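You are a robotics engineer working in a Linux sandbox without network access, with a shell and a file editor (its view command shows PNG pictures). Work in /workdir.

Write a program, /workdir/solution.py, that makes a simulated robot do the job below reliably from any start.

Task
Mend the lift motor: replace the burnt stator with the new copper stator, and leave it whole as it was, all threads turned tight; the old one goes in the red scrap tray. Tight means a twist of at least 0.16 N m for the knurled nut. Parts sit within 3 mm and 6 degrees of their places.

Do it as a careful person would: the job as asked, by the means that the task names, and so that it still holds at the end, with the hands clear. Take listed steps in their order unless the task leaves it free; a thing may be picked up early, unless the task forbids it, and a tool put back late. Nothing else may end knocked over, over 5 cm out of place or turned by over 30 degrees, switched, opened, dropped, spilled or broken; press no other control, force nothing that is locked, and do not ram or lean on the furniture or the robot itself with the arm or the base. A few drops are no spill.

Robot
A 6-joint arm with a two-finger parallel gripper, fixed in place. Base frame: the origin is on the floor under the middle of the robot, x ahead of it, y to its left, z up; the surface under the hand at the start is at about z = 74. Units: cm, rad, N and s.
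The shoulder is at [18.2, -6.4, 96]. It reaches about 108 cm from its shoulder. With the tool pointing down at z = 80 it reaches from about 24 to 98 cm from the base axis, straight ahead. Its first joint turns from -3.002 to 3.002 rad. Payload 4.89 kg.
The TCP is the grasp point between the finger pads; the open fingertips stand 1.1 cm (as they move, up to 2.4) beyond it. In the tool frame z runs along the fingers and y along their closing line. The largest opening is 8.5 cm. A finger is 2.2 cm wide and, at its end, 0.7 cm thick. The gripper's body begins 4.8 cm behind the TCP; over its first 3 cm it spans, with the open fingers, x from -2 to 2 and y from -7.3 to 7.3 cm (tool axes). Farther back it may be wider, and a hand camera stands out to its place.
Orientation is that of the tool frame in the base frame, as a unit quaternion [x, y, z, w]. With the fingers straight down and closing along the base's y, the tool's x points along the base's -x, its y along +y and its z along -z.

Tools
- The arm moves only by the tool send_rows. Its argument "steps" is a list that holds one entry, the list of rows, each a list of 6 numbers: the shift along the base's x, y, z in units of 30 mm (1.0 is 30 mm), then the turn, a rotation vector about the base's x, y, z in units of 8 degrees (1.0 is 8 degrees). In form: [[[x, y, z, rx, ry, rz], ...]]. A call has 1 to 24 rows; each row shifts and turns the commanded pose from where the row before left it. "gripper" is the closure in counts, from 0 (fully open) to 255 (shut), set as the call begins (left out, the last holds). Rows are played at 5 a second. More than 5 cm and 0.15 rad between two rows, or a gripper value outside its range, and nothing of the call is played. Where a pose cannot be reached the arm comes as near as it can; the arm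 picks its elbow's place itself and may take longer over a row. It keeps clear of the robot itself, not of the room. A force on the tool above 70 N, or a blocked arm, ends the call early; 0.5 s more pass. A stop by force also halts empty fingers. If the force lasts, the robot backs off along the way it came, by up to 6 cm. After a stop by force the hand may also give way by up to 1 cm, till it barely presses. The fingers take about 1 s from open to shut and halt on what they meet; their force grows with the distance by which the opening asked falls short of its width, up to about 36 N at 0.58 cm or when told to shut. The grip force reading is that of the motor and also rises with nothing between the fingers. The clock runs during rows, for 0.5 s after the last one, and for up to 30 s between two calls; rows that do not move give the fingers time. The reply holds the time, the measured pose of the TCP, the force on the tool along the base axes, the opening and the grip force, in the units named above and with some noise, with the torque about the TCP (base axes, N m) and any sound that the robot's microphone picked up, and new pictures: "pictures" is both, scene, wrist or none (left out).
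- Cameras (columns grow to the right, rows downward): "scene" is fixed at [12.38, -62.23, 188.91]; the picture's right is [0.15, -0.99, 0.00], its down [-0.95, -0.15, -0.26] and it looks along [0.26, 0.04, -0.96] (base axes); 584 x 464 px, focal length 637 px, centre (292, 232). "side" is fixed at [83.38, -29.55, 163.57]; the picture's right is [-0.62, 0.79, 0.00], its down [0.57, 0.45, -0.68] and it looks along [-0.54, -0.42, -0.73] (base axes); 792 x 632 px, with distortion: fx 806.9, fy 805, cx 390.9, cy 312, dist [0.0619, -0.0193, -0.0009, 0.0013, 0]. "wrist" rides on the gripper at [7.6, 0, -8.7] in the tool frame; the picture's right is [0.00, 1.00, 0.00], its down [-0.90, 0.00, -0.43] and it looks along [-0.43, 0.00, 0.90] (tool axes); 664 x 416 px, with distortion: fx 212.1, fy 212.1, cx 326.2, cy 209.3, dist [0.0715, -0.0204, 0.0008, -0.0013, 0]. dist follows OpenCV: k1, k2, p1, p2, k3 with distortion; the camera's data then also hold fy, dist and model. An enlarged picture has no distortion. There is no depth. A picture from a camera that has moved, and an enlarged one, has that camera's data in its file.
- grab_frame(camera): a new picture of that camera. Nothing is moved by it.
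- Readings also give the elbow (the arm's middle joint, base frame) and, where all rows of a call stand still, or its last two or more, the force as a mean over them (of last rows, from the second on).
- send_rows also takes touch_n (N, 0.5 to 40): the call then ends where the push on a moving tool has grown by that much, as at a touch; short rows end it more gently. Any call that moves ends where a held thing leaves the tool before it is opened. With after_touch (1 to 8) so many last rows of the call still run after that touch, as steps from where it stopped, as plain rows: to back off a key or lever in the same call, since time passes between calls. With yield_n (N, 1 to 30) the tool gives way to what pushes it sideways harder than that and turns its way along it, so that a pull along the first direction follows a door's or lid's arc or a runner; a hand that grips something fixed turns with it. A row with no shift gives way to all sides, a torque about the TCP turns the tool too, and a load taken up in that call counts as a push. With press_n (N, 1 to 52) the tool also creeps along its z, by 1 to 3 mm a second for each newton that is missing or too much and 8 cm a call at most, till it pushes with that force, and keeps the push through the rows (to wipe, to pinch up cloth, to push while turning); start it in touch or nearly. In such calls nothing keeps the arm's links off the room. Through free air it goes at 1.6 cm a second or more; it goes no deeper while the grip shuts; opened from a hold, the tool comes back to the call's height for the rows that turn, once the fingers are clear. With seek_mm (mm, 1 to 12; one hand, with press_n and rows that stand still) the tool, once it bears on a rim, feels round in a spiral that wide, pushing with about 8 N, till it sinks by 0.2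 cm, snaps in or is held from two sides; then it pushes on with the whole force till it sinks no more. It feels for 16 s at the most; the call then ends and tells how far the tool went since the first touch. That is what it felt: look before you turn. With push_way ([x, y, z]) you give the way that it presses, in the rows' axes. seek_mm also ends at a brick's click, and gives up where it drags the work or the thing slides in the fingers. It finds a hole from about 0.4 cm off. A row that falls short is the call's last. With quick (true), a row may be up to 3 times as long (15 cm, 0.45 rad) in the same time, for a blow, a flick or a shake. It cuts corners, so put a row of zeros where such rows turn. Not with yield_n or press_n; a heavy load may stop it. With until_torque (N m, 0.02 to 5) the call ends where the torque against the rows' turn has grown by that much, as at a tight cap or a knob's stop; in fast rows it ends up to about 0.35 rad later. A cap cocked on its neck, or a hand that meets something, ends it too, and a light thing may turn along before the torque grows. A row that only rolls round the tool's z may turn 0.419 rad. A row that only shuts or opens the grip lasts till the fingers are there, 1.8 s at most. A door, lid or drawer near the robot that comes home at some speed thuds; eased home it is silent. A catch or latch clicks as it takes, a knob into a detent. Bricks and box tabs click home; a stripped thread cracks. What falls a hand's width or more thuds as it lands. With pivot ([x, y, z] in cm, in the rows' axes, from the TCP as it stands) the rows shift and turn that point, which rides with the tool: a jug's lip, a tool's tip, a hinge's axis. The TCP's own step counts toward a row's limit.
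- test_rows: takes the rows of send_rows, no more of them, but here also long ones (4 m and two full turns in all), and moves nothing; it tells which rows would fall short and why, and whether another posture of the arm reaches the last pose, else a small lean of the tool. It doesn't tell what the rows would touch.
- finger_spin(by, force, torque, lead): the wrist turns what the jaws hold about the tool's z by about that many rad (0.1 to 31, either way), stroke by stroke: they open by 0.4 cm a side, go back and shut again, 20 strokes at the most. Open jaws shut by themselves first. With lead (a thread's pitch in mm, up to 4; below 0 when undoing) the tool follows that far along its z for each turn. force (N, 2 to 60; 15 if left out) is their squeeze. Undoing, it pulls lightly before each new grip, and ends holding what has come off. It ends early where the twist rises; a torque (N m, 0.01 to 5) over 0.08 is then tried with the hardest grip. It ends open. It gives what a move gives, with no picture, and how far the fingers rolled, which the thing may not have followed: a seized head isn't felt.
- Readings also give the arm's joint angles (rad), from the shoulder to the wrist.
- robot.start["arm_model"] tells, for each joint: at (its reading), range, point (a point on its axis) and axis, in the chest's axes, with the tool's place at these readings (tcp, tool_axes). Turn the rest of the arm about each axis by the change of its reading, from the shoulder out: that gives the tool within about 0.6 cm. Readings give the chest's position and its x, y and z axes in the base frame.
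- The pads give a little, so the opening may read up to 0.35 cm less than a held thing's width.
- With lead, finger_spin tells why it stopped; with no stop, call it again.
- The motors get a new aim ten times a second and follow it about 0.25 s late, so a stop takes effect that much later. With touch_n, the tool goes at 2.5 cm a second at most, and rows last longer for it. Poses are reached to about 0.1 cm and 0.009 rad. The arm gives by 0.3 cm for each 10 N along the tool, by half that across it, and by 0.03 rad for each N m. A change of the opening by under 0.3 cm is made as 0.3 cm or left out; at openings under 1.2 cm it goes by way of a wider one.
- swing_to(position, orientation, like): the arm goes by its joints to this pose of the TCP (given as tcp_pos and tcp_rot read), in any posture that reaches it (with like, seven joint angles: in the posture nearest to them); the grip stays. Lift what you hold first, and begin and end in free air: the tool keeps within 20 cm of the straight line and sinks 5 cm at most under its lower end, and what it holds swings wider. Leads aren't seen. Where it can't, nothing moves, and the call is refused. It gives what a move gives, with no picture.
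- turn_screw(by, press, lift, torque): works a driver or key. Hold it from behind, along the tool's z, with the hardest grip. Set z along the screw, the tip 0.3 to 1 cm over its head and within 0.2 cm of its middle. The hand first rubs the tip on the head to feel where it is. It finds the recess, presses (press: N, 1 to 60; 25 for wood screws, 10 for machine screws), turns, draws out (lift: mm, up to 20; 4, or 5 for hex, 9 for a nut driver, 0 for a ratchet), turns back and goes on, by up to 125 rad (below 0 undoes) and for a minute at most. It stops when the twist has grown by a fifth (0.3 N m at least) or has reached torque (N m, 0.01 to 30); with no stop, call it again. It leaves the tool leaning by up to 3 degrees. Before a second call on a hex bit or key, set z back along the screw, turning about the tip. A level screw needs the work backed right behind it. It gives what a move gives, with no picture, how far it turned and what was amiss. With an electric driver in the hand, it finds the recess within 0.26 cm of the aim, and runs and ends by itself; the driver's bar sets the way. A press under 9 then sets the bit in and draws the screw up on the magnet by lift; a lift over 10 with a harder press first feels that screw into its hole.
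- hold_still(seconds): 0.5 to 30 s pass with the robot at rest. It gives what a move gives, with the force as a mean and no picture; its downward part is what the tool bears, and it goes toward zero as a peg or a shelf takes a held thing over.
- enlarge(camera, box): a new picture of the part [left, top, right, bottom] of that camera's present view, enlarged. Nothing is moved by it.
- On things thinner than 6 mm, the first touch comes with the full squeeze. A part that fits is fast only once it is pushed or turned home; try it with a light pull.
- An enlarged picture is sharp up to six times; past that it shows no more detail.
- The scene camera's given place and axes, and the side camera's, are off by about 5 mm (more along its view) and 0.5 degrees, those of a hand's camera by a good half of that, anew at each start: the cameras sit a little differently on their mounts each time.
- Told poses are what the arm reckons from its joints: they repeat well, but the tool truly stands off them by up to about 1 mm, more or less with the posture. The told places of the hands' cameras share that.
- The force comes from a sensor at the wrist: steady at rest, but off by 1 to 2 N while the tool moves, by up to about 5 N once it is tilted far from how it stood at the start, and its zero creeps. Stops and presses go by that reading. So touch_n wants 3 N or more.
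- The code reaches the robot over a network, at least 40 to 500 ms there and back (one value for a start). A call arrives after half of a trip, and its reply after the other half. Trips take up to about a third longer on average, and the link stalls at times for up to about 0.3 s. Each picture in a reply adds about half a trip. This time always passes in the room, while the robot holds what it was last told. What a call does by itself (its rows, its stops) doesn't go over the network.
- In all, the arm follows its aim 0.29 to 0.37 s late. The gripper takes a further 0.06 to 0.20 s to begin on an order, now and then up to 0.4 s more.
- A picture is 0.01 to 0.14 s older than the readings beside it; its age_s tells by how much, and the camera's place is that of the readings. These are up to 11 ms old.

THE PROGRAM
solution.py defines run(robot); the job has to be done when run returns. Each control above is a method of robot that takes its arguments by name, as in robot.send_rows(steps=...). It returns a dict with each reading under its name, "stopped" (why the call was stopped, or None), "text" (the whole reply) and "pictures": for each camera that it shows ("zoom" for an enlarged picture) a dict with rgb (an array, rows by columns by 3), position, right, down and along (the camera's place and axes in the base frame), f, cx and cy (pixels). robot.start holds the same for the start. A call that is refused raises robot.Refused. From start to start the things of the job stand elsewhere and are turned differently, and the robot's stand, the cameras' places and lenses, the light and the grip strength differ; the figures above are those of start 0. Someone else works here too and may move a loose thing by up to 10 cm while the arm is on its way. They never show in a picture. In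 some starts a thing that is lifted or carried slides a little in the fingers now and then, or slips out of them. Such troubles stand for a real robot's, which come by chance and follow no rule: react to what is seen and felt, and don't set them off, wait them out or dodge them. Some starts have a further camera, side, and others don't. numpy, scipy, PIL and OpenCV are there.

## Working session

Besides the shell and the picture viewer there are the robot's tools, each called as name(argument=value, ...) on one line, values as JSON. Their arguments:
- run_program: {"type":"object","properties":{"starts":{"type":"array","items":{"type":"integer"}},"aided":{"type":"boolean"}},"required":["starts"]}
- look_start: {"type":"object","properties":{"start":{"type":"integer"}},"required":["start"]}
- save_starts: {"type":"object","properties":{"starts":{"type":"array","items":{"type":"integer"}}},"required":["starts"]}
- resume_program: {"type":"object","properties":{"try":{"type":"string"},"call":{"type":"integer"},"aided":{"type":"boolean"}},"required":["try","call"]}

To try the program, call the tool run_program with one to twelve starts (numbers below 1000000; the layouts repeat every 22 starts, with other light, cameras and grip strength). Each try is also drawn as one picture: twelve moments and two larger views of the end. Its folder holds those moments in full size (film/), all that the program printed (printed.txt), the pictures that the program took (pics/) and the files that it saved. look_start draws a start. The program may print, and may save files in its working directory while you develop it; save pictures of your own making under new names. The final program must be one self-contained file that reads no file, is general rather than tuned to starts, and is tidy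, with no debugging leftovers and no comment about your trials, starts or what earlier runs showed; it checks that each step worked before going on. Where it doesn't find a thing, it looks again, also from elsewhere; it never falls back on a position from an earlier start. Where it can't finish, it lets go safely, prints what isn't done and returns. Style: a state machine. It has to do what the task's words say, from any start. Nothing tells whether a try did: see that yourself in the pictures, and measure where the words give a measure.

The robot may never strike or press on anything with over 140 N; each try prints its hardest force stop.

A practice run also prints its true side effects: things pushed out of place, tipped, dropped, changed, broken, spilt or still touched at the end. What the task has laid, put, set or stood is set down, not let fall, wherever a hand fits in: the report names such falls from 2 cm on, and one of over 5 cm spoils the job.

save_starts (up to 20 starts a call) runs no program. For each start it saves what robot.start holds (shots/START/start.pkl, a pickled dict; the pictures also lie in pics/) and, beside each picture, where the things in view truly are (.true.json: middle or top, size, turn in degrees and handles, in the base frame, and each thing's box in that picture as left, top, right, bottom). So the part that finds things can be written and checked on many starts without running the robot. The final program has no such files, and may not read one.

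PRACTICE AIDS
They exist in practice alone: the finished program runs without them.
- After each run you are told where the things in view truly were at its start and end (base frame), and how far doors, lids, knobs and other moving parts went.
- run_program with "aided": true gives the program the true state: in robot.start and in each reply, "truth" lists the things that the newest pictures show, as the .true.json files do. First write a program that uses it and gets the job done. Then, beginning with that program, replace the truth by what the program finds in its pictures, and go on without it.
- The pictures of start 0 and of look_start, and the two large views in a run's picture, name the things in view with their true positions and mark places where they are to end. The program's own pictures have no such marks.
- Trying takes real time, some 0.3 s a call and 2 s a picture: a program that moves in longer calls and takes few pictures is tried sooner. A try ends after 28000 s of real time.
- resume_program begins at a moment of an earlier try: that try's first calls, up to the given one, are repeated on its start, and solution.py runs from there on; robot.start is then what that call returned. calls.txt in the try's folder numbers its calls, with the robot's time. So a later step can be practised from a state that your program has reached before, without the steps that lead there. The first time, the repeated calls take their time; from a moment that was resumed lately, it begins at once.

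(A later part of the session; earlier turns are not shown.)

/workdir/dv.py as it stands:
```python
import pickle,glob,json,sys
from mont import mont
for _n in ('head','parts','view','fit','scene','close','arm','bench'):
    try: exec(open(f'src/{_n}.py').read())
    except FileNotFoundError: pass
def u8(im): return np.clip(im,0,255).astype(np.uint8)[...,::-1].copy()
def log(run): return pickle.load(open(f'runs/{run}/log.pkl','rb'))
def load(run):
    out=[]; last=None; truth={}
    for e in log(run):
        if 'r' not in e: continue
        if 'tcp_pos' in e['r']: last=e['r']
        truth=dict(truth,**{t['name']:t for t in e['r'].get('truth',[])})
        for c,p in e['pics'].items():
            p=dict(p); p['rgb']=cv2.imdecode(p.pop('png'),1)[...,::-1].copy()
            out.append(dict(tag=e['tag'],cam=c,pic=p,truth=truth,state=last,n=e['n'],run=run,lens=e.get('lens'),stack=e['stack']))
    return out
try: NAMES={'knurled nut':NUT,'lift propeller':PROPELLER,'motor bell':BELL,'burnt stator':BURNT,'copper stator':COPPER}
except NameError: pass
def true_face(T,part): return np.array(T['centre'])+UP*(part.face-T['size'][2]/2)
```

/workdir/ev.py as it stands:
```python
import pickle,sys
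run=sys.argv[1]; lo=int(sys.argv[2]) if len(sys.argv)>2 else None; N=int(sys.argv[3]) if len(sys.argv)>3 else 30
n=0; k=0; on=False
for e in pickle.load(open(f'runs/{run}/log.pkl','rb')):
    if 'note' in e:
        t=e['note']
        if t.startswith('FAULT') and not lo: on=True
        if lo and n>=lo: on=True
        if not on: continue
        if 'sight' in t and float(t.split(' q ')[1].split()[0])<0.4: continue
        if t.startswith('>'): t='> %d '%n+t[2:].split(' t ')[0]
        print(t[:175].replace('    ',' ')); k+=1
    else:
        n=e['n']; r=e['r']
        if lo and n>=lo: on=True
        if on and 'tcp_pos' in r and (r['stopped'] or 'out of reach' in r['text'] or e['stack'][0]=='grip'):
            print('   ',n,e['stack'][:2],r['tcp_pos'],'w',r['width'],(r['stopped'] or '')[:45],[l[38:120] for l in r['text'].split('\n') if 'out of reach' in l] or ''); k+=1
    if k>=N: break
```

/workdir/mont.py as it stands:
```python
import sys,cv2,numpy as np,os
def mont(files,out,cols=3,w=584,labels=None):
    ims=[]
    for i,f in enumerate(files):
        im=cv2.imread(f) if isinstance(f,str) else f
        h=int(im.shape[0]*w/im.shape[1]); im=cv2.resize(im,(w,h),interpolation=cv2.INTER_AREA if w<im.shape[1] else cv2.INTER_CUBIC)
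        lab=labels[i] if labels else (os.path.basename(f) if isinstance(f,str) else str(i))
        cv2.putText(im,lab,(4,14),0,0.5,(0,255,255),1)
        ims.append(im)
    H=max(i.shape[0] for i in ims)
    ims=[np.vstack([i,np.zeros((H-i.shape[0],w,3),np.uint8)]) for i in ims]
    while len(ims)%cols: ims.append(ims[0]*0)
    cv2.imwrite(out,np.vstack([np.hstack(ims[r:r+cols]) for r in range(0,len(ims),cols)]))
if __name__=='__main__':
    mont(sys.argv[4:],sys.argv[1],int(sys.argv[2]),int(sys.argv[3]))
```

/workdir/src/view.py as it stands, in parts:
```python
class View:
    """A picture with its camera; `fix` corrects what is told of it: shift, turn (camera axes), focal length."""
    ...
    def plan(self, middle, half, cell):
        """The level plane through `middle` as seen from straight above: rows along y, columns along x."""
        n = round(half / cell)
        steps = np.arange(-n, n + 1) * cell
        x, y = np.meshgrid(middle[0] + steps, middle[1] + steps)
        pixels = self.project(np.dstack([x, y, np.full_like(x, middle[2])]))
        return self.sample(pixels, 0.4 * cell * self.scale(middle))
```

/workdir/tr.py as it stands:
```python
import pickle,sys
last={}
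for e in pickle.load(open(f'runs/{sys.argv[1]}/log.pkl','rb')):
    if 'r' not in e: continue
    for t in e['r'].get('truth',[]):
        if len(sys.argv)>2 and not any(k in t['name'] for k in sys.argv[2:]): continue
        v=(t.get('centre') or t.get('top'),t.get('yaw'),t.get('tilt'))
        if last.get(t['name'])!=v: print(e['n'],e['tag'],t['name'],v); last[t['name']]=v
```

```bash
cd /workdir && python3 ev.py 019_start4 0 40; echo ------; python3 ev.py 019_start6 0 60
```

```text
FAULT ['prop', 'park', 0, 14, 14, -75, 0]
> 61 locate propeller
> 64 examine propeller
> 73 search propeller
 find_loose [[43.6, -57.7, 75.4], [28.9, -55.3, 75.4]] TRUE [44.6, -57.9, 74.7] yaw 175.0 tilt 0
> 75 locate propeller
 sight [ 44.54 -58.02  75.46] [ 0.5 -0.1] spin 0.0 q 0.88 TRUE [44.6, -57.9, 74.7] yaw 175.0 tilt 0
 blade_spin 175.5 TRUE [44.6, -57.9, 74.7] yaw 175.0 tilt 0
 judge [ 44.56 -58.02  75.4 ] [0. 0. 1.] GRASP
> 78 grasp propeller
 choose_grasp [356.  55.] facing 360.5
    81 ['move', 'reach_round'] [46.58, -58.16, 77.12] w 4.48 stopped in row 7: the force on the tool chang 
> 82 locate propeller
 sight [ 44.53 -58.04  75.46] [ 0.8 -0.2] spin 0.0 q 0.86 TRUE [44.6, -57.9, 74.7] yaw 175.0 tilt 0
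 blade_spin 175.5 TRUE [44.6, -57.9, 74.7] yaw 175.0 tilt 0
 judge [ 44.55 -58.04  75.4 ] [0. 0. 1.] GRASP
> 87 grasp propeller
 choose_grasp [356.  55.] facing 360.5
    90 ['move', 'reach_round'] [46.6, -58.25, 77.14] w 4.44 stopped in row 6: the force on the tool chang 
> 91 locate propeller
 sight [ 44.53 -58.02  75.47] [ 0.6 -0.1] spin 0.0 q 0.88 TRUE [44.6, -57.9, 74.7] yaw 175.0 tilt 0
 blade_spin 175.5 TRUE [44.6, -57.9, 74.7] yaw 175.0 tilt 0
 judge [ 44.55 -58.02  75.4 ] [0. 0. 1.] GRASP
> 96 grasp propeller
 choose_grasp [356.  55.] facing 360.5
    99 ['move', 'reach_round'] [46.63, -58.15, 77.13] w 4.44 stopped in row 7: the force on the tool chang 
> 100 locate propeller
 sight [ 44.51 -58.03  75.44] [ 0.6 -0.2] spin 0.0 q 0.86 TRUE [44.6, -57.9, 74.7] yaw 175.0 tilt 0
 blade_spin 175.5 TRUE [44.6, -57.9, 74.7] yaw 175.0 tilt 0
 judge [ 44.53 -58.03  75.4 ] [0. 0. 1.] GRASP
> 105 grasp propeller
 choose_grasp [356.  35.] facing 360.5
    108 ['move', 'reach_round'] [45.78, -58.11, 77.42] w 4.44 stopped in row 7: the force on the tool chang 
> 109 locate propeller
 sight [ 44.52 -58.04  75.45] [ 0.7 -0. ] spin 0.0 q 0.89 TRUE [44.6, -57.9, 74.7] yaw 175.0 tilt 0
 blade_spin 175.5 TRUE [44.6, -57.9, 74.7] yaw 175.0 tilt 0
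 judge [ 44.54 -58.04  75.4 ] [0. 0. 1.] GRASP
> 114 grasp propeller
 choose_grasp [356.  55.] facing 360.5
    117 ['move', 'reach_round'] [46.6, -58.17, 77.15] w 4.48 stopped in row 7: the force on the tool chang 
------
FAULT ['prop', 'mount', 2, 3, 16.5, 20, 90]
> 154 locate propeller
> 157 examine propeller
 sight [ 49.13 -59.53  88.39] [ 0.7 -0.2] spin 0.0 q 0.46 TRUE [49.4, -62.5, 88.8] yaw 180.0 tilt 20
> 166 search propeller
 find_loose [[49.8, -54.4, 75.4], [64.5, -52.3, 75.4], [39.9, -75.7, 75.4], [35.4, -57.4, 75.4]] TRUE [49.4, -62.5, 88.8] yaw 180.0 tilt 20
> 168 locate propeller
 sight [ 50.04 -54.31  75.49] [0.7 0.2] spin 0.0 q 0.89 TRUE [49.4, -62.5, 88.8] yaw 180.0 tilt 20
 blade_spin 189.5 TRUE [49.4, -62.5, 88.8] yaw 180.0 tilt 20
 judge [ 50.07 -54.31  75.4 ] [0. 0. 1.] NEXT
> 171 next propeller
> 171 locate bell
 sight [ 48.1  -65.54  81.59] [ 0.2 -0.3] spin 0.37 q 0.97 TRUE [48.0, -65.5, 80.5] yaw -179.0 tilt 0
 judge [ 48.06 -65.53  81.68] [0. 0. 1.] NEXT
> 174 next bell
> 174 locate propeller
 sight [ 50.08 -54.3   75.47] [0.8 0.2] spin 0.0 q 0.87 TRUE [49.4, -62.5, 88.8] yaw 180.0 tilt 20
 blade_spin 189.5 TRUE [49.4, -62.5, 88.8] yaw 180.0 tilt 20
 judge [ 50.1 -54.3  75.4] [0. 0. 1.] GRASP
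> 177 grasp propeller
 choose_grasp [370.  55.] facing 360.5
    180 ['move', 'reach_round'] [51.67, -54.07, 76.72] w 4.4 stopped in row 6: the force on the tool chang 
    182 ['grip', 'take_hold'] [52.03, -54.03, 77.21] w 0.0 stopped in row 3: the held thing left the too 
> 184 locate propeller
 sight [ 49.13 -55.1   75.48] [ 1.  -0.3] spin 0.0 q 0.89 TRUE [49.1, -55.1, 74.7] yaw 175.0 tilt 180
 blade_spin 174.0 TRUE [49.1, -55.1, 74.7] yaw 175.0 tilt 180
 judge [ 49.15 -55.1   75.4 ] [0. 0. 1.] GRASP
> 189 grasp propeller
 choose_grasp [354.   0.] facing 360.5
    192 ['move', 'reach_round'] [49.17, -55.12, 78.35] w 4.43 stopped in row 7: the force on the tool chang 
> 193 locate propeller
 sight [ 49.14 -55.08  75.47] [ 1.  -0.2] spin 0.0 q 0.86 TRUE [49.1, -55.1, 74.7] yaw 175.0 tilt 180
 blade_spin 174.0 TRUE [49.1, -55.1, 74.7] yaw 175.0 tilt 180
 judge [ 49.17 -55.07  75.4 ] [0. 0. 1.] GRASP
> 197 grasp propeller
 choose_grasp [174.   0.] facing 360.5
    201 ['move', 'reach_round'] [49.19, -55.13, 78.23] w 4.43 stopped in row 6: the force on the tool chang 
> 202 locate propeller
 sight [ 49.15 -55.05  75.45] [ 0.4 -0.3] spin 0.0 q 0.88 TRUE [49.1, -55.1, 74.7] yaw 175.0 tilt 180
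 blade_spin 174.0 TRUE [49.1, -55.1, 74.7] yaw 175.0 tilt 180
 judge [ 49.16 -55.05  75.4 ] [0. 0. 1.] GRASP
> 207 grasp propeller
 choose_grasp [354.  15.] facing 360.5
    211 ['grip', 'take_hold'] [49.55, -55.16, 76.77] w 2.4  
> 214 park propeller
    217 ['move', 'set_down'] [50.46, -43.62, 76.77] w 2.4 stopped in row 15: the force on the tool chan 
 set_down [ 2. 22.  0.] 360.5 15.0 True
> 219 locate propeller
 sight [ 50.03 -43.63  75.44] [1.  0.2] spin 0.0 q 0.87 TRUE [50.0, -43.6, 74.7] yaw -179.0 tilt 180
 blade_spin 180.5 TRUE [50.0, -43.6, 74.7] yaw -179.0 tilt 180
 judge [ 50.04 -43.63  75.4 ] [0. 0. 1.] GRASP
> 224 grasp propeller
 choose_grasp [360.  15.] facing 360.5
    228 ['grip', 'take_hold'] [50.44, -43.64, 76.81] w 2.4  
> 231 park propeller
    234 ['move', 'set_down'] [51.49, -36.07, 76.82] w 2.4 stopped in row 15: the force on the tool chan 
 set_down [ 3.  29.5  0. ] 360.5 14.76 True
> 236 locate propeller
 sight [ 51.1  -36.12  75.44] [0.9 0.2] spin 0.0 q 0.86 TRUE [51.1, -36.1, 74.7] yaw -179.0 tilt 180
 blade_spin 180.5 TRUE [51.1, -36.1, 74.7] yaw -179.0 tilt 180
```

```bash
cd /workdir && python3 ev.py 019_start3 55 32; echo -----; python3 tr.py 019_start3 | head -30
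```

```text
    57 ['move', 'set_down'] [39.15, -42.4, 76.51] w 2.41 stopped in row 15: the force on the tool chan 
 set_down [ 1. 23.  0.] 361.0 0.0 True
> 59 locate propeller
 sight [ 39.14 -42.34  75.47] [0.7 0.1] spin 0.0 q 0.89 TRUE [39.0, -42.4, 74.7] yaw -180.0 tilt 0
 blade_spin 181.0 TRUE [39.0, -42.4, 74.7] yaw -180.0 tilt 0
 judge [ 39.16 -42.34  75.4 ] [0. 0. 1.] NEXT
> 63 next propeller
> 63 locate bell
 sight [ 38.11 -65.44  81.61] [-0.1 -0.1] spin 0.12 q 0.96 TRUE [38.0, -65.5, 80.5] yaw 180.0 tilt 0
 judge [ 38.13 -65.43  81.56] [0. 0. 1.] GRASP
> 66 grasp bell
 choose_grasp [0. 0.] facing 361.0
    70 ['grip', 'take_hold'] [38.13, -65.42, 81.52] w 5.71  
> 72 park bell
    75 ['move', 'set_down'] [48.17, -50.92, 78.25] w 5.68 stopped in row 10: the force on the tool chan 
 set_down [10.  14.5  0. ] 0.12 0.0 False
> 75 park bell
    79 ['move', 'set_down'] [30.68, -48.86, 78.27] w 5.68 stopped in row 10: the force on the tool chan 
 set_down [-7.5 16.5  0. ] 0.0 0.0 False
> 79 park bell
    83 ['move', 'set_down'] [61.64, -50.92, 78.25] w 5.68 stopped in row 10: the force on the tool chan 
 set_down [23.5 14.5  0. ] -0.0 0.0 True
> 85 locate bell
 sight [ 61.62 -50.84  76.79] [-0.2  0.1] spin 0.03 q 1.0 TRUE [61.5, -50.9, 75.7] yaw -180.0 tilt 0
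 judge [ 61.62 -50.84  76.8 ] [0. 0. 1.] NEXT
> 89 next bell
> 89 locate burnt stator
 sight [ 38.05 -65.41  80.78] [0.1 0.3] spin -0.27 q 0.88 TRUE [38.0, -65.5, 79.6] yaw -180.0 tilt 0
 judge [ 38.13 -65.42  80.57] [0. 0. 1.] GRASP
> 92 grasp burnt stator
 choose_grasp [-0.  0.] facing 361.0
    96 ['grip', 'take_hold'] [38.12, -65.46, 81.17] w 4.56  
-----
0  copper stator ([51.9, -63.6, 75.0], -51.0, 0)
0  motor bell ([38.0, -65.5, 80.5], 180.0, 0)
0  lift propeller ([38.0, -65.5, 82.9], 180.0, 0)
0  knurled nut ([38.0, -65.5, 84.7], 180.0, 0)
0  red scrap tray ([20.0, -58.8, 74.4], -165.0, None)
0  scrap tray ([20.0, -58.8, 75.2], -165.0, 0)
2 survey  leaflet ([48.9, -87.5, 87.3], -164.0, 0)
17 calibrate  knurled nut ([38.0, -65.5, 84.7], -180.0, 0)
31 unscrew knurled nut knurled nut ([38.0, -65.5, 85.0], -114.0, 0)
32 unscrew knurled nut knurled nut ([38.0, -65.5, 85.3], -114.0, 0)
33 unscrew knurled nut knurled nut ([38.0, -65.5, 86.0], -115.0, 1)
34 unscrew knurled nut knurled nut ([38.0, -65.5, 88.0], -115.0, 1)
35 unscrew knurled nut knurled nut ([38.0, -65.5, 88.4], -115.0, 1)
36 unscrew knurled nut knurled nut ([38.0, -65.5, 88.7], 166.0, 1)
37 park knurled nut knurled nut ([37.6, -51.4, 88.7], 166.0, 0)
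38 park knurled nut knurled nut ([37.6, -51.4, 79.3], 166.0, 0)
39 park knurled nut knurled nut ([37.6, -51.4, 75.1], 166.0, 0)
52 grasp propeller lift propeller ([38.0, -65.4, 82.9], 180.0, 0)
53 grasp propeller lift propeller ([38.0, -65.4, 84.9], 180.0, 0)
54 grasp propeller lift propeller ([38.0, -65.4, 88.7], 180.0, 0)
55 park propeller lift propeller ([39.0, -42.4, 88.7], -180.0, 0)
56 park propeller lift propeller ([39.0, -42.4, 78.8], -180.0, 0)
57 park propeller lift propeller ([39.0, -42.4, 74.7], -180.0, 0)
70 grasp bell motor bell ([38.0, -65.4, 80.5], 180.0, 1)
71 grasp bell motor bell ([38.0, -65.5, 80.9], -180.0, 1)
72 grasp bell motor bell ([38.0, -65.4, 87.9], -180.0, 1)
73 park bell motor bell ([48.0, -50.9, 87.9], -180.0, 1)
74 park bell motor bell ([48.0, -50.9, 78.3], -180.0, 1)
75 park bell motor bell ([48.0, -50.9, 75.7], -180.0, 1)
76 park bell motor bell ([48.0, -50.9, 87.9], -180.0, 1)
```

```bash
cd /workdir && cat tr.py; python3 - <<'E'
import pickle
for run in ['019_start1','019_start7','019_start11','019_start19','019_start9','019_start10']:
    n=0; out=[]
    for e in pickle.load(open(f'runs/{run}/log.pkl','rb')):
        if 'note' in e:
            if e['note'].startswith('> '):
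                w=e['note'].split()
                if w[1] in('examine','search') or (w[1]=='park' and 'copper' in e['note']): out.append(f"{n}:{w[1][0]}{w[2][:3]}")
        else: n=e['n']
    print(run,out)
E
```

```text
import pickle,sys
last={}
for e in pickle.load(open(f'runs/{sys.argv[1]}/log.pkl','rb')):
    if 'r' not in e: continue
    for t in e['r'].get('truth',[]):
        if len(sys.argv)>2 and not any(k in t['name'] for k in sys.argv[2:]): continue
        v=(t.get('centre') or t.get('top'),t.get('yaw'),t.get('tilt'))
        if last.get(t['name'])!=v: print(e['n'],e['tag'],t['name'],v); last[t['name']]=v
019_start1 ['47:eknu', '69:eknu', '91:eknu', '170:scop', '182:ecop']
019_start7 ['83:ebel', '104:ebel', '126:ebel', '168:scop', '182:ecop', '196:pcop', '262:eknu']
019_start11 ['100:ebur', '107:sbur', '129:scop', '200:eknu']
019_start19 ['46:eknu', '124:scop', '164:ebel', '188:ebel', '210:ebel', '269:eknu', '290:eknu']
019_start9 ['101:ebur', '125:scop', '136:pcop']
019_start10 ['102:scop', '113:pcop']
```

```bash
cd /workdir && python3 ev.py 019_start1 170 16; echo -----; python3 ev.py 019_start7 172 22; echo -----; python3 ev.py 019_start7 258 14
```

```text
 sight [ 28.02 -59.59  76.7 ] [0.9 0.3] spin -11.88 q 1.0 TRUE [28.0, -59.5, 75.4] yaw 153.0 tilt 0
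 judge [ 28.12 -59.58  76.41] [0. 0. 1.] NEXT
> 170 next burnt stator
> 170 search copper stator
 find_loose [[61.1, -58.6, 75.4]] TRUE [60.9, -58.9, 75.0] yaw -165.0 tilt 0
> 171 locate copper stator
 sight [ 60.96 -59. 76.17] [0.4 0.1] spin -14.7 q 1.0 TRUE [60.9, -58.9, 75.0] yaw -165.0 tilt 0
 judge [ 61.02 -59. 76.01] [0. 0. 1.] GRASP
> 174 grasp copper stator
 choose_grasp [45.  0.] facing 360.5
    177 ['move', 'reach_round'] [61.02, -59.06, 77.63] w 6.64 stopped in row 6: the force on the tool chang 
> 178 locate copper stator
> 182 examine copper stator
 sight [ 65.25 -62.88  76.29] [-0.7 -0.3] spin 14.91 q 1.0 TRUE [65.1, -62.9, 75.0] yaw -165.0 tilt 0
 sight [ 65.03 -62.79  76.33] [-0.1  0.1] spin -14.94 q 1.0 TRUE [65.1, -62.9, 75.0] yaw -165.0 tilt 0
 sight [ 65.06 -63.01  76.3 ] [0.2 0.1] spin 14.78 q 1.0 TRUE [65.1, -62.9, 75.0] yaw -165.0 tilt 0
-----
 sight [ 57.79 -69.21  76.07] [-0.  -0.1] spin 8.92 q 1.0 TRUE [57.7, -69.3, 75.0] yaw -81.0 tilt 0
 judge [ 57.82 -69.21  75.97] [0. 0. 1.] GRASP
> 172 grasp copper stator
 choose_grasp [189.   0.] facing 361.0
    176 ['grip', 'take_hold'] [57.72, -69.25, 76.55] w 0.0  
> 178 locate copper stator
> 182 examine copper stator
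 sight [ 58.13 -76.3   76.3 ] [ 0.3 -0.1] spin 9.53 q 1.0 TRUE [58.0, -76.5, 75.0] yaw -80.0 tilt 0
 sight [ 58.06 -76.19  76.34] [-0.2  0.6] spin 9.79 q 1.0 TRUE [58.0, -76.5, 75.0] yaw -80.0 tilt 0
 sight [ 58.06 -76.3   76.11] [-0.3 -0.1] spin 9.55 q 1.0 TRUE [58.0, -76.5, 75.0] yaw -80.0 tilt 0
 judge [ 58.08 -76.32  76.12] [-0.  0.  1.] GRASP
> 188 grasp copper stator
 choose_grasp [130.  35.] facing 361.0
    193 ['grip', 'take_hold'] [57.64, -75.74, 76.95] w 4.56  
> 196 park copper stator
    199 ['move', 'set_down'] [52.02, -50.56, 76.97] w 4.56 stopped in row 14: the force on the tool chan 
 set_down [ 4.5 14.5  0. ] -213.45 34.95 True
> 201 locate copper stator
 sight [ 52.77 -50.91  76.09] [ 0.1 -0.1] spin -3.23 q 1.0 TRUE [52.7, -51.0, 75.0] yaw -63.0 tilt 0
 judge [ 52.81 -50.9   75.97] [0. 0. 1.] GRASP
> 207 grasp copper stator
 choose_grasp [27.  0.] facing 361.0
-----
 sight [ 48.01 -65.48  83.61] [ 1.1 -0.1] spin 0.0 q 0.92 TRUE [47.9, -65.5, 82.9] yaw 179.0 tilt 0
 blade_spin 179.5 TRUE [47.9, -65.5, 82.9] yaw 179.0 tilt 0
 judge [ 48.08 -65.47  83.45] [0. 0. 1.] NEXT
> 259 next propeller
> 259 locate knurled nut
> 262 examine knurled nut
 fit_outline (array([ 43.87, -48.22,  76.01]), array([-0.67,  0.4 ,  0.62])) TRUE [44.5, -48.7, 75.3] yaw -105.0 tilt 48
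 sight [ 44.49 -48.54  76.27] [ 3.7 -2.1] spin 0.0 q 0.72 TRUE [44.5, -48.7, 75.3] yaw -105.0 tilt 48
 sight [ 44.44 -48.52  76.27] [ 2.3 -2.1] spin 0.0 q 0.71 TRUE [44.5, -48.7, 75.3] yaw -105.0 tilt 48
 judge [ 43.96 -48.24  76.11] [-0.64  0.37  0.67] GRASP
> 268 grasp knurled nut
 choose_grasp [330.   0.] facing 361.0
    272 ['grip', 'take_hold'] [44.38, -48.49, 77.06] w 2.96  
> 274 park knurled nut
```

```bash
cd /workdir && python3 ev.py 019_start11 188 16; echo -----; python3 ev.py 019_start19 265 32; echo ----; python3 ev.py 019_start9 126 12
```

```text
 sight [ 42.34 -56.38  76.07] [ 0.  -0.2] spin 0.0 q 1.0 TRUE [42.4, -56.5, 75.1] yaw 179.0 tilt 0
 judge [ 42.31 -56.38  76.17] [0. 0. 1.] GRASP
> 190 grasp knurled nut
 choose_grasp [360.   0.] facing 360.5
    194 ['grip', 'take_hold'] [42.33, -56.39, 76.99] w 0.0  
> 196 locate knurled nut
> 200 examine knurled nut
 sight [ 38.37 -50.31  76.77] [-0.3 -1. ] spin 0.0 q 0.85 TRUE [38.1, -50.2, 75.1] yaw 179.0 tilt 0
 sight [ 38.07 -50.06  77.06] [-9.8 -2.5] spin 0.0 q 0.59 TRUE [38.1, -50.2, 75.1] yaw 179.0 tilt 0
 sight [ 38.03 -50.19  76.28] [-0.3 -1.7] spin 0.0 q 0.99 TRUE [38.1, -50.2, 75.1] yaw 179.0 tilt 0
 judge [ 38.05 -50.14  76.13] [-0.01 -0.02  1.  ] GRASP
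> 206 grasp knurled nut
 choose_grasp [405.   0.] facing 360.5
    210 ['grip', 'take_hold'] [38.1, -50.12, 76.9] w 2.92  
> 212 mount knurled nut
 sight [ 42.63 -70.38  89.7 ] [-1.2  0.1] spin 0.0 q 0.92 TRUE [42.8, -70.5, 88.6] yaw 134.0 tilt 0
-----
 sight [65.42 42.95 83.67] [-0.1  1. ] spin 0.0 q 0.91 TRUE [65.5, 43.0, 82.9] yaw -90.0 tilt 0
 blade_spin 271.0 TRUE [65.5, 43.0, 82.9] yaw -90.0 tilt 0
 judge [65.4  43.01 83.53] [0. 0. 1.] NEXT
> 266 next propeller
> 266 locate knurled nut
> 269 examine knurled nut
 fit_outline (array([54.29, 38.91, 74.35]), array([ 0.17, -0.11, -0.98])) TRUE [54.0, 39.0, 75.3] yaw -3.0 tilt 50
 judge [54.29 38.91 74.35] [ 0.17 -0.11 -0.98] GRASP
> 275 grasp knurled nut
 choose_grasp [781.   0.] facing 451.5
    279 ['grip', 'take_hold'] [54.24, 38.92, 76.77] w 3.17  
> 281 park knurled nut
    284 ['move', 'set_down'] [42.34, 38.07, 76.75] w 3.17 stopped in row 14: the force on the tool chan 
 set_down [-23.  -5.   0.] -58.48 0.0 True
> 286 locate knurled nut
 sight [42.49 37.49 76.04] [14.3 15.9] spin 0.0 q 0.83 TRUE [42.8, 38.2, 75.3] yaw -136.0 tilt 50
> 290 examine knurled nut
 sight [42.44 37.58 76.18] [-4.6 18.4] spin 0.0 q 0.57 TRUE [42.8, 38.2, 75.3] yaw -136.0 tilt 50
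 fit_outline (array([42.38, 37.32, 76.05]), array([-0.31, -0.8 ,  0.51])) TRUE [42.8, 38.2, 75.3] yaw -136.0 tilt 50
 sight [42.65 38.03 76.3 ] [3.9 7.8] spin 0.0 q 0.52 TRUE [42.8, 38.2, 75.3] yaw -136.0 tilt 50
 sight [42.63 37.9  76.21] [5.6 6.9] spin 0.0 q 0.83 TRUE [42.8, 38.2, 75.3] yaw -136.0 tilt 50
 sight [42.68 37.97 76.32] [4.1 5.6] spin 0.0 q 0.72 TRUE [42.8, 38.2, 75.3] yaw -136.0 tilt 50
 judge [42.45 37.43 76.08] [-0.25 -0.75  0.62] GRASP
> 296 grasp knurled nut
 choose_grasp [72.  0.] facing 451.5
    300 ['grip', 'take_hold'] [42.51, 37.92, 77.13] w 2.9  
> 302 park knurled nut
    305 ['move', 'set_down'] [50.37, 42.25, 76.36] w 2.9 stopped in row 15: the force on the tool chan 
 set_down [-14.   -0.5   0. ] 185.4 52.12 True
> 307 locate knurled nut
 sight [51.52 42.48 76.09] [-0.3  0.3] spin 0.0 q 1.0 TRUE [51.6, 42.4, 75.1] yaw -10.0 tilt 0
 judge [51.52 42.43 76.25] [0. 0. 1.] GRASP
----
 find_loose [[48.0, -80.7, 75.4]] TRUE [47.9, -80.7, 75.0] yaw 7.0 tilt 0
> 126 locate copper stator
 sight [ 47.82 -80.84  76.04] [ 0.5 -0.3] spin 6.98 q 1.0 TRUE [47.9, -80.7, 75.0] yaw 7.0 tilt 0
 judge [ 47.84 -80.84  75.98] [0. 0. 1.] GRASP
> 129 grasp copper stator
 choose_grasp [37. 15.] facing 360.5
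    133 ['grip', 'take_hold'] [48.06, -80.6, 76.71] w 4.55  
> 136 park copper stator
    139 ['move', 'set_down'] [24.08, -56.27, 76.73] w 4.55 stopped in row 15: the force on the tool chan 
 set_down [-14.  14.   0.] 69.27 14.79 True
> 141 locate copper stator
 sight [ 23.91 -56.53  76.04] [0.4 0. ] spin 8.99 q 1.0 TRUE [24.0, -56.4, 75.0] yaw 39.0 tilt 0
```

```bash
cd /workdir && python3 tr.py 019_start7 nut | sed -n 8,16p; echo; python3 tr.py 019_start19 nut | sed -n 8,26p; echo; python3 tr.py 019_start6 prop nut | sed -n 18,44p
```

```text
38 park knurled nut knurled nut ([47.6, -51.4, 88.4], 166.0, 1)
39 park knurled nut knurled nut ([47.6, -51.5, 78.9], 166.0, 1)
40 park knurled nut knurled nut ([47.6, -51.5, 75.1], 166.0, 1)
41 park knurled nut knurled nut ([47.6, -51.5, 75.1], 166.0, 0)
93 grasp bell knurled nut ([44.5, -48.7, 75.3], -105.0, 48)
272 grasp knurled nut knurled nut ([44.6, -48.6, 75.3], -105.0, 48)
273 grasp knurled nut knurled nut ([44.6, -48.6, 77.3], -105.0, 48)
274 grasp knurled nut knurled nut ([44.5, -48.5, 88.7], -104.0, 48)
275 park knurled nut knurled nut ([52.7, -51.2, 89.2], 29.0, 1)

37 unscrew knurled nut knurled nut ([65.4, 44.0, 88.4], -104.0, 1)
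38 unscrew knurled nut knurled nut ([65.4, 43.4, 88.6], -105.0, 19)
40 unscrew knurled nut knurled nut ([65.4, 43.4, 85.6], -96.0, 27)
57 grasp knurled nut knurled nut ([65.4, 43.4, 87.5], -96.0, 27)
58 grasp knurled nut knurled nut ([65.4, 43.4, 88.8], -96.0, 27)
59 park knurled nut knurled nut ([51.6, 42.4, 88.8], -94.0, 7)
60 park knurled nut knurled nut ([51.5, 42.4, 79.1], -94.0, 7)
61 park knurled nut knurled nut ([51.5, 42.3, 75.2], -94.0, 7)
62 park knurled nut knurled nut ([51.5, 42.2, 75.1], -94.0, 0)
158 grasp bell knurled nut ([54.0, 39.0, 75.3], -3.0, 50)
279 grasp knurled nut knurled nut ([54.0, 39.0, 75.3], -4.0, 50)
280 grasp knurled nut knurled nut ([54.0, 39.0, 77.3], -4.0, 50)
281 grasp knurled nut knurled nut ([54.0, 39.0, 89.1], -4.0, 50)
282 park knurled nut knurled nut ([42.6, 38.3, 89.1], -123.0, 50)
283 park knurled nut knurled nut ([42.5, 38.3, 79.3], -123.0, 50)
284 park knurled nut knurled nut ([42.6, 38.3, 75.3], -123.0, 50)
285 park knurled nut knurled nut ([42.8, 38.2, 75.3], -136.0, 50)
300 grasp knurled nut knurled nut ([42.6, 38.2, 75.3], -132.0, 52)
301 grasp knurled nut knurled nut ([42.7, 38.2, 77.3], -132.0, 52)

55 park propeller lift propeller ([48.5, -42.5, 88.7], 179.0, 0)
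56 park propeller lift propeller ([48.5, -42.5, 78.7], 179.0, 0)
57 park propeller lift propeller ([48.5, -42.5, 74.7], 179.0, 0)
146 grasp propeller lift propeller ([48.6, -42.5, 76.7], 179.0, 0)
147 grasp propeller lift propeller ([48.6, -42.6, 88.6], 179.0, 0)
148 grasp propeller lift propeller ([50.0, -62.4, 88.5], 179.0, 0)
149 grasp propeller lift propeller ([49.4, -62.5, 88.8], 180.0, 20)
182 grasp propeller lift propeller ([49.2, -54.9, 74.8], 175.0, 176)
182 grasp propeller knurled nut ([47.3, -51.5, 75.1], 177.0, 0)
183 grasp propeller lift propeller ([49.1, -55.1, 74.7], 175.0, 180)
192 grasp propeller knurled nut ([47.1, -51.4, 75.1], 176.0, 0)
193 grasp propeller knurled nut ([47.1, -51.4, 75.1], 177.0, 0)
201 grasp propeller knurled nut ([47.0, -51.4, 75.1], 176.0, 0)
210 grasp propeller knurled nut ([47.0, -51.4, 75.1], 175.0, 0)
212 grasp propeller lift propeller ([49.1, -55.1, 76.7], 175.0, 180)
213 grasp propeller lift propeller ([50.4, -55.2, 81.5], 175.0, 180)
214 grasp propeller lift propeller ([50.4, -55.2, 88.4], 175.0, 180)
215 park propeller lift propeller ([50.0, -43.6, 88.4], -179.0, 180)
216 park propeller lift propeller ([50.0, -43.6, 78.7], -179.0, 180)
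217 park propeller lift propeller ([50.0, -43.6, 74.7], -179.0, 180)
229 grasp propeller lift propeller ([50.0, -43.6, 76.7], -179.0, 180)
230 grasp propeller lift propeller ([51.3, -43.6, 81.5], -179.0, 180)
231 grasp propeller lift propeller ([51.2, -43.6, 88.4], -179.0, 180)
232 park propeller lift propeller ([51.0, -36.0, 88.5], -179.0, 180)
233 park propeller lift propeller ([51.0, -36.0, 78.7], -179.0, 180)
234 park propeller lift propeller ([51.1, -36.1, 74.7], -179.0, 180)
246 grasp propeller lift propeller ([51.0, -36.1, 76.7], -179.0, 180)
```

```bash
cd /workdir && cat ex.py; ls runs/019_start6 runs/019_start6/film runs/019_start4/film | head -50
```

```text
from dv import *
def crop(e,part,half=5.5,size=220):
    T=e['truth'][[k for k,v in NAMES.items() if v is part][0]]; v=View(e['pic'],e['lens']); c=np.array(T['centre'])
    p=v.project(c); s=v.scale(c)*half
    M=np.array([[size/2/s,0,size/2-p[0]*size/2/s],[0,size/2/s,size/2-p[1]*size/2/s]])
    im=cv2.warpAffine(u8(v.rgb),M,(size,size),flags=cv2.INTER_AREA if s>size/2 else cv2.INTER_LINEAR)
    cv2.putText(im,'%s n%d t%s'%(e['run'][4:],e['n'],T['tilt']),(2,12),0,0.4,(255,255,255),1); return im
def pick(run,lo,n=3,tag='examine'): return [e for e in load(run) if e['n']>=lo and e['cam']=='zoom' and e['tag'].startswith(tag)][:n]
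runs/019_start4/film:
00_0s.png
01_12s.png
02_24s.png
03_45s.png
04_240s.png
05_268s.png
06_317s.png
07_354s.png
08_413s.png
09_486s.png
10_541s.png
11_616s.png

runs/019_start6:
calls.txt
film
film.png
log.pkl
pics
printed.txt
solution.py

runs/019_start6/film:
00_0s.png
01_17s.png
02_35s.png
03_233s.png
04_276s.png
05_337s.png
06_396s.png
07_497s.png
08_580s.png
09_716s.png
10_838s.png
11_985s.png
```

```bash
cd /workdir && cat dv.py | head -30; python3 - <<'E'
from dv import *
es=[e for e in load('019_start4') if e['n'] in range(75,79)]
ims=[]
for e in es:
    print(e['n'],e['cam'],e['tag'])
    ims.append(cv2.resize(e['pic']['rgb'],(664,416)))
e=[e for e in es if e['cam']=='wrist'][0]
v=View(e['pic'],e['lens'])
rgb,_=v.plan(np.array([44.6,-57.9,74.7]),15,0.04)
im=np.clip(rgb,0,255).astype(np.uint8)[::-1]
for k in range(0,31,1): cv2.line(im,(k*25,0),(k*25,8 if k%5 else 20),(255,0,0),1); cv2.line(im,(0,k*25),(8 if k%5 else 20,k*25),(255,0,0),1)
left=np.vstack(ims[:2]); im=cv2.resize(im,(832,832))
cv2.imwrite('m.png',np.hstack([left,im])[...,::-1])
E
```

```text
import pickle,glob,json,sys
from mont import mont
for _n in ('head','parts','view','fit','scene','close','arm','bench'):
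    try: exec(open(f'src/{_n}.py').read())
    except FileNotFoundError: pass
def u8(im): return np.clip(im,0,255).astype(np.uint8)[...,::-1].copy()
def log(run): return pickle.load(open(f'runs/{run}/log.pkl','rb'))
def load(run):
    out=[]; last=None; truth={}
    for e in log(run):
        if 'r' not in e: continue
        if 'tcp_pos' in e['r']: last=e['r']
        truth=dict(truth,**{t['name']:t for t in e['r'].get('truth',[])})
        for c,p in e['pics'].items():
            p=dict(p); p['rgb']=cv2.imdecode(p.pop('png'),1)[...,::-1].copy()
            out.append(dict(tag=e['tag'],cam=c,pic=p,truth=truth,state=last,n=e['n'],run=run,lens=e.get('lens'),stack=e['stack']))
    return out
try: NAMES={'knurled nut':NUT,'lift propeller':PROPELLER,'motor bell':BELL,'burnt stator':BURNT,'copper stator':COPPER}
except NameError: pass
def true_face(T,part): return np.array(T['centre'])+UP*(part.face-T['size'][2]/2)
75 wrist search propeller
77 wrist locate propeller
78 zoom locate propellerTraceback (most recent call last):
  File "<stdin>", line 11, in <module>
cv2.error: OpenCV(4.12.0) :-1: error: (-5:Bad argument) in function 'line'
> Overload resolution failed:
>  - Layout of the output array img is incompatible with cv::Mat
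>  - Expected Ptr<cv::UMat> for argument 'img'
```

View /workdir/m.png

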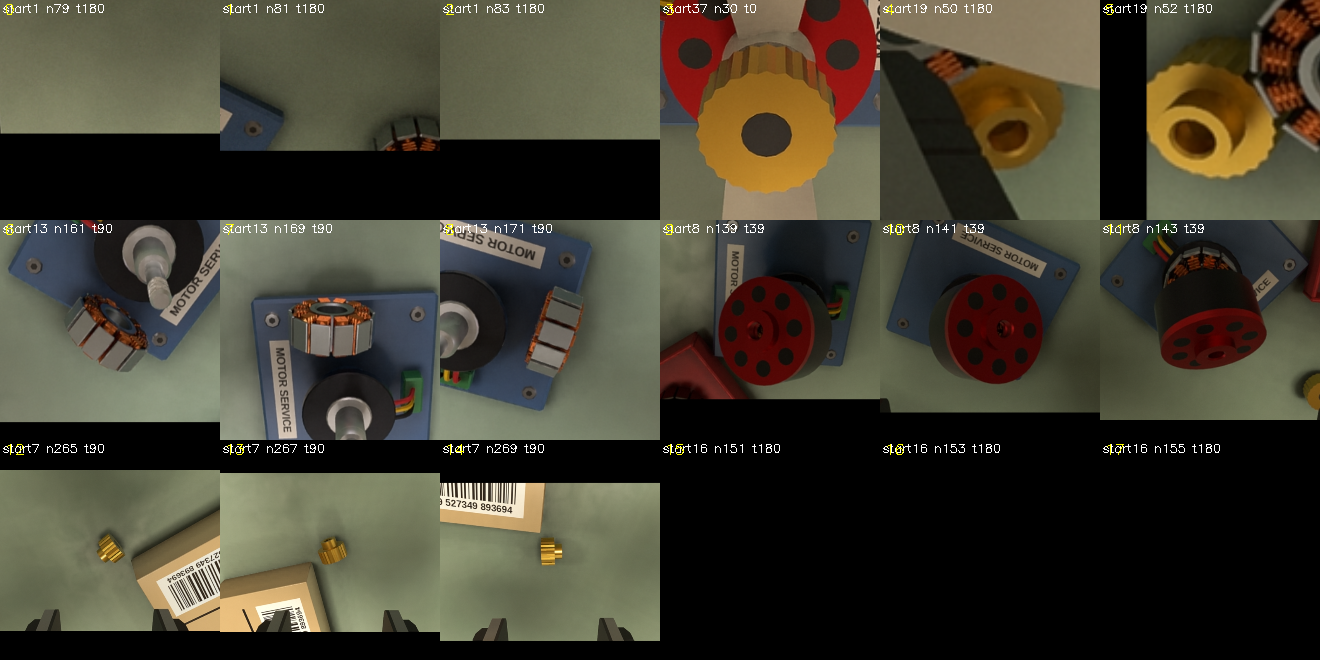

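```bash
cd /workdir && python3 - <<'E'
from dv import *
es=[e for e in load('019_start4') if e['n'] in range(75,79)]
ims=[cv2.resize(e['pic']['rgb'],(664,416)) for e in es]
e=es[0]
v=View(e['pic'],e['lens'])
rgb,_=v.plan(np.array([44.6,-57.9,74.7]),15,0.04)
im=np.clip(rgb,0,255).astype(np.uint8)[::-1].copy()
for k in range(0,31,1): cv2.line(im,(k*25,0),(k*25,8 if k%5 else 20),(255,0,0),1); cv2.line(im,(0,k*25),(8 if k%5 else 20,k*25),(255,0,0),1)
left=np.vstack(ims[1:3]); im=cv2.resize(im,(832,832))
cv2.imwrite('m.png',np.hstack([left,im])[...,::-1])
print(e['truth']['lift propeller'])
E
```

```text
{'name': 'lift propeller', 'centre': [44.6, -57.9, 74.7], 'size': [25.2, 2.9, 1.4], 'yaw': 175.0, 'tilt': 0, 'foot_top_z': [74.0, 75.4]}
```

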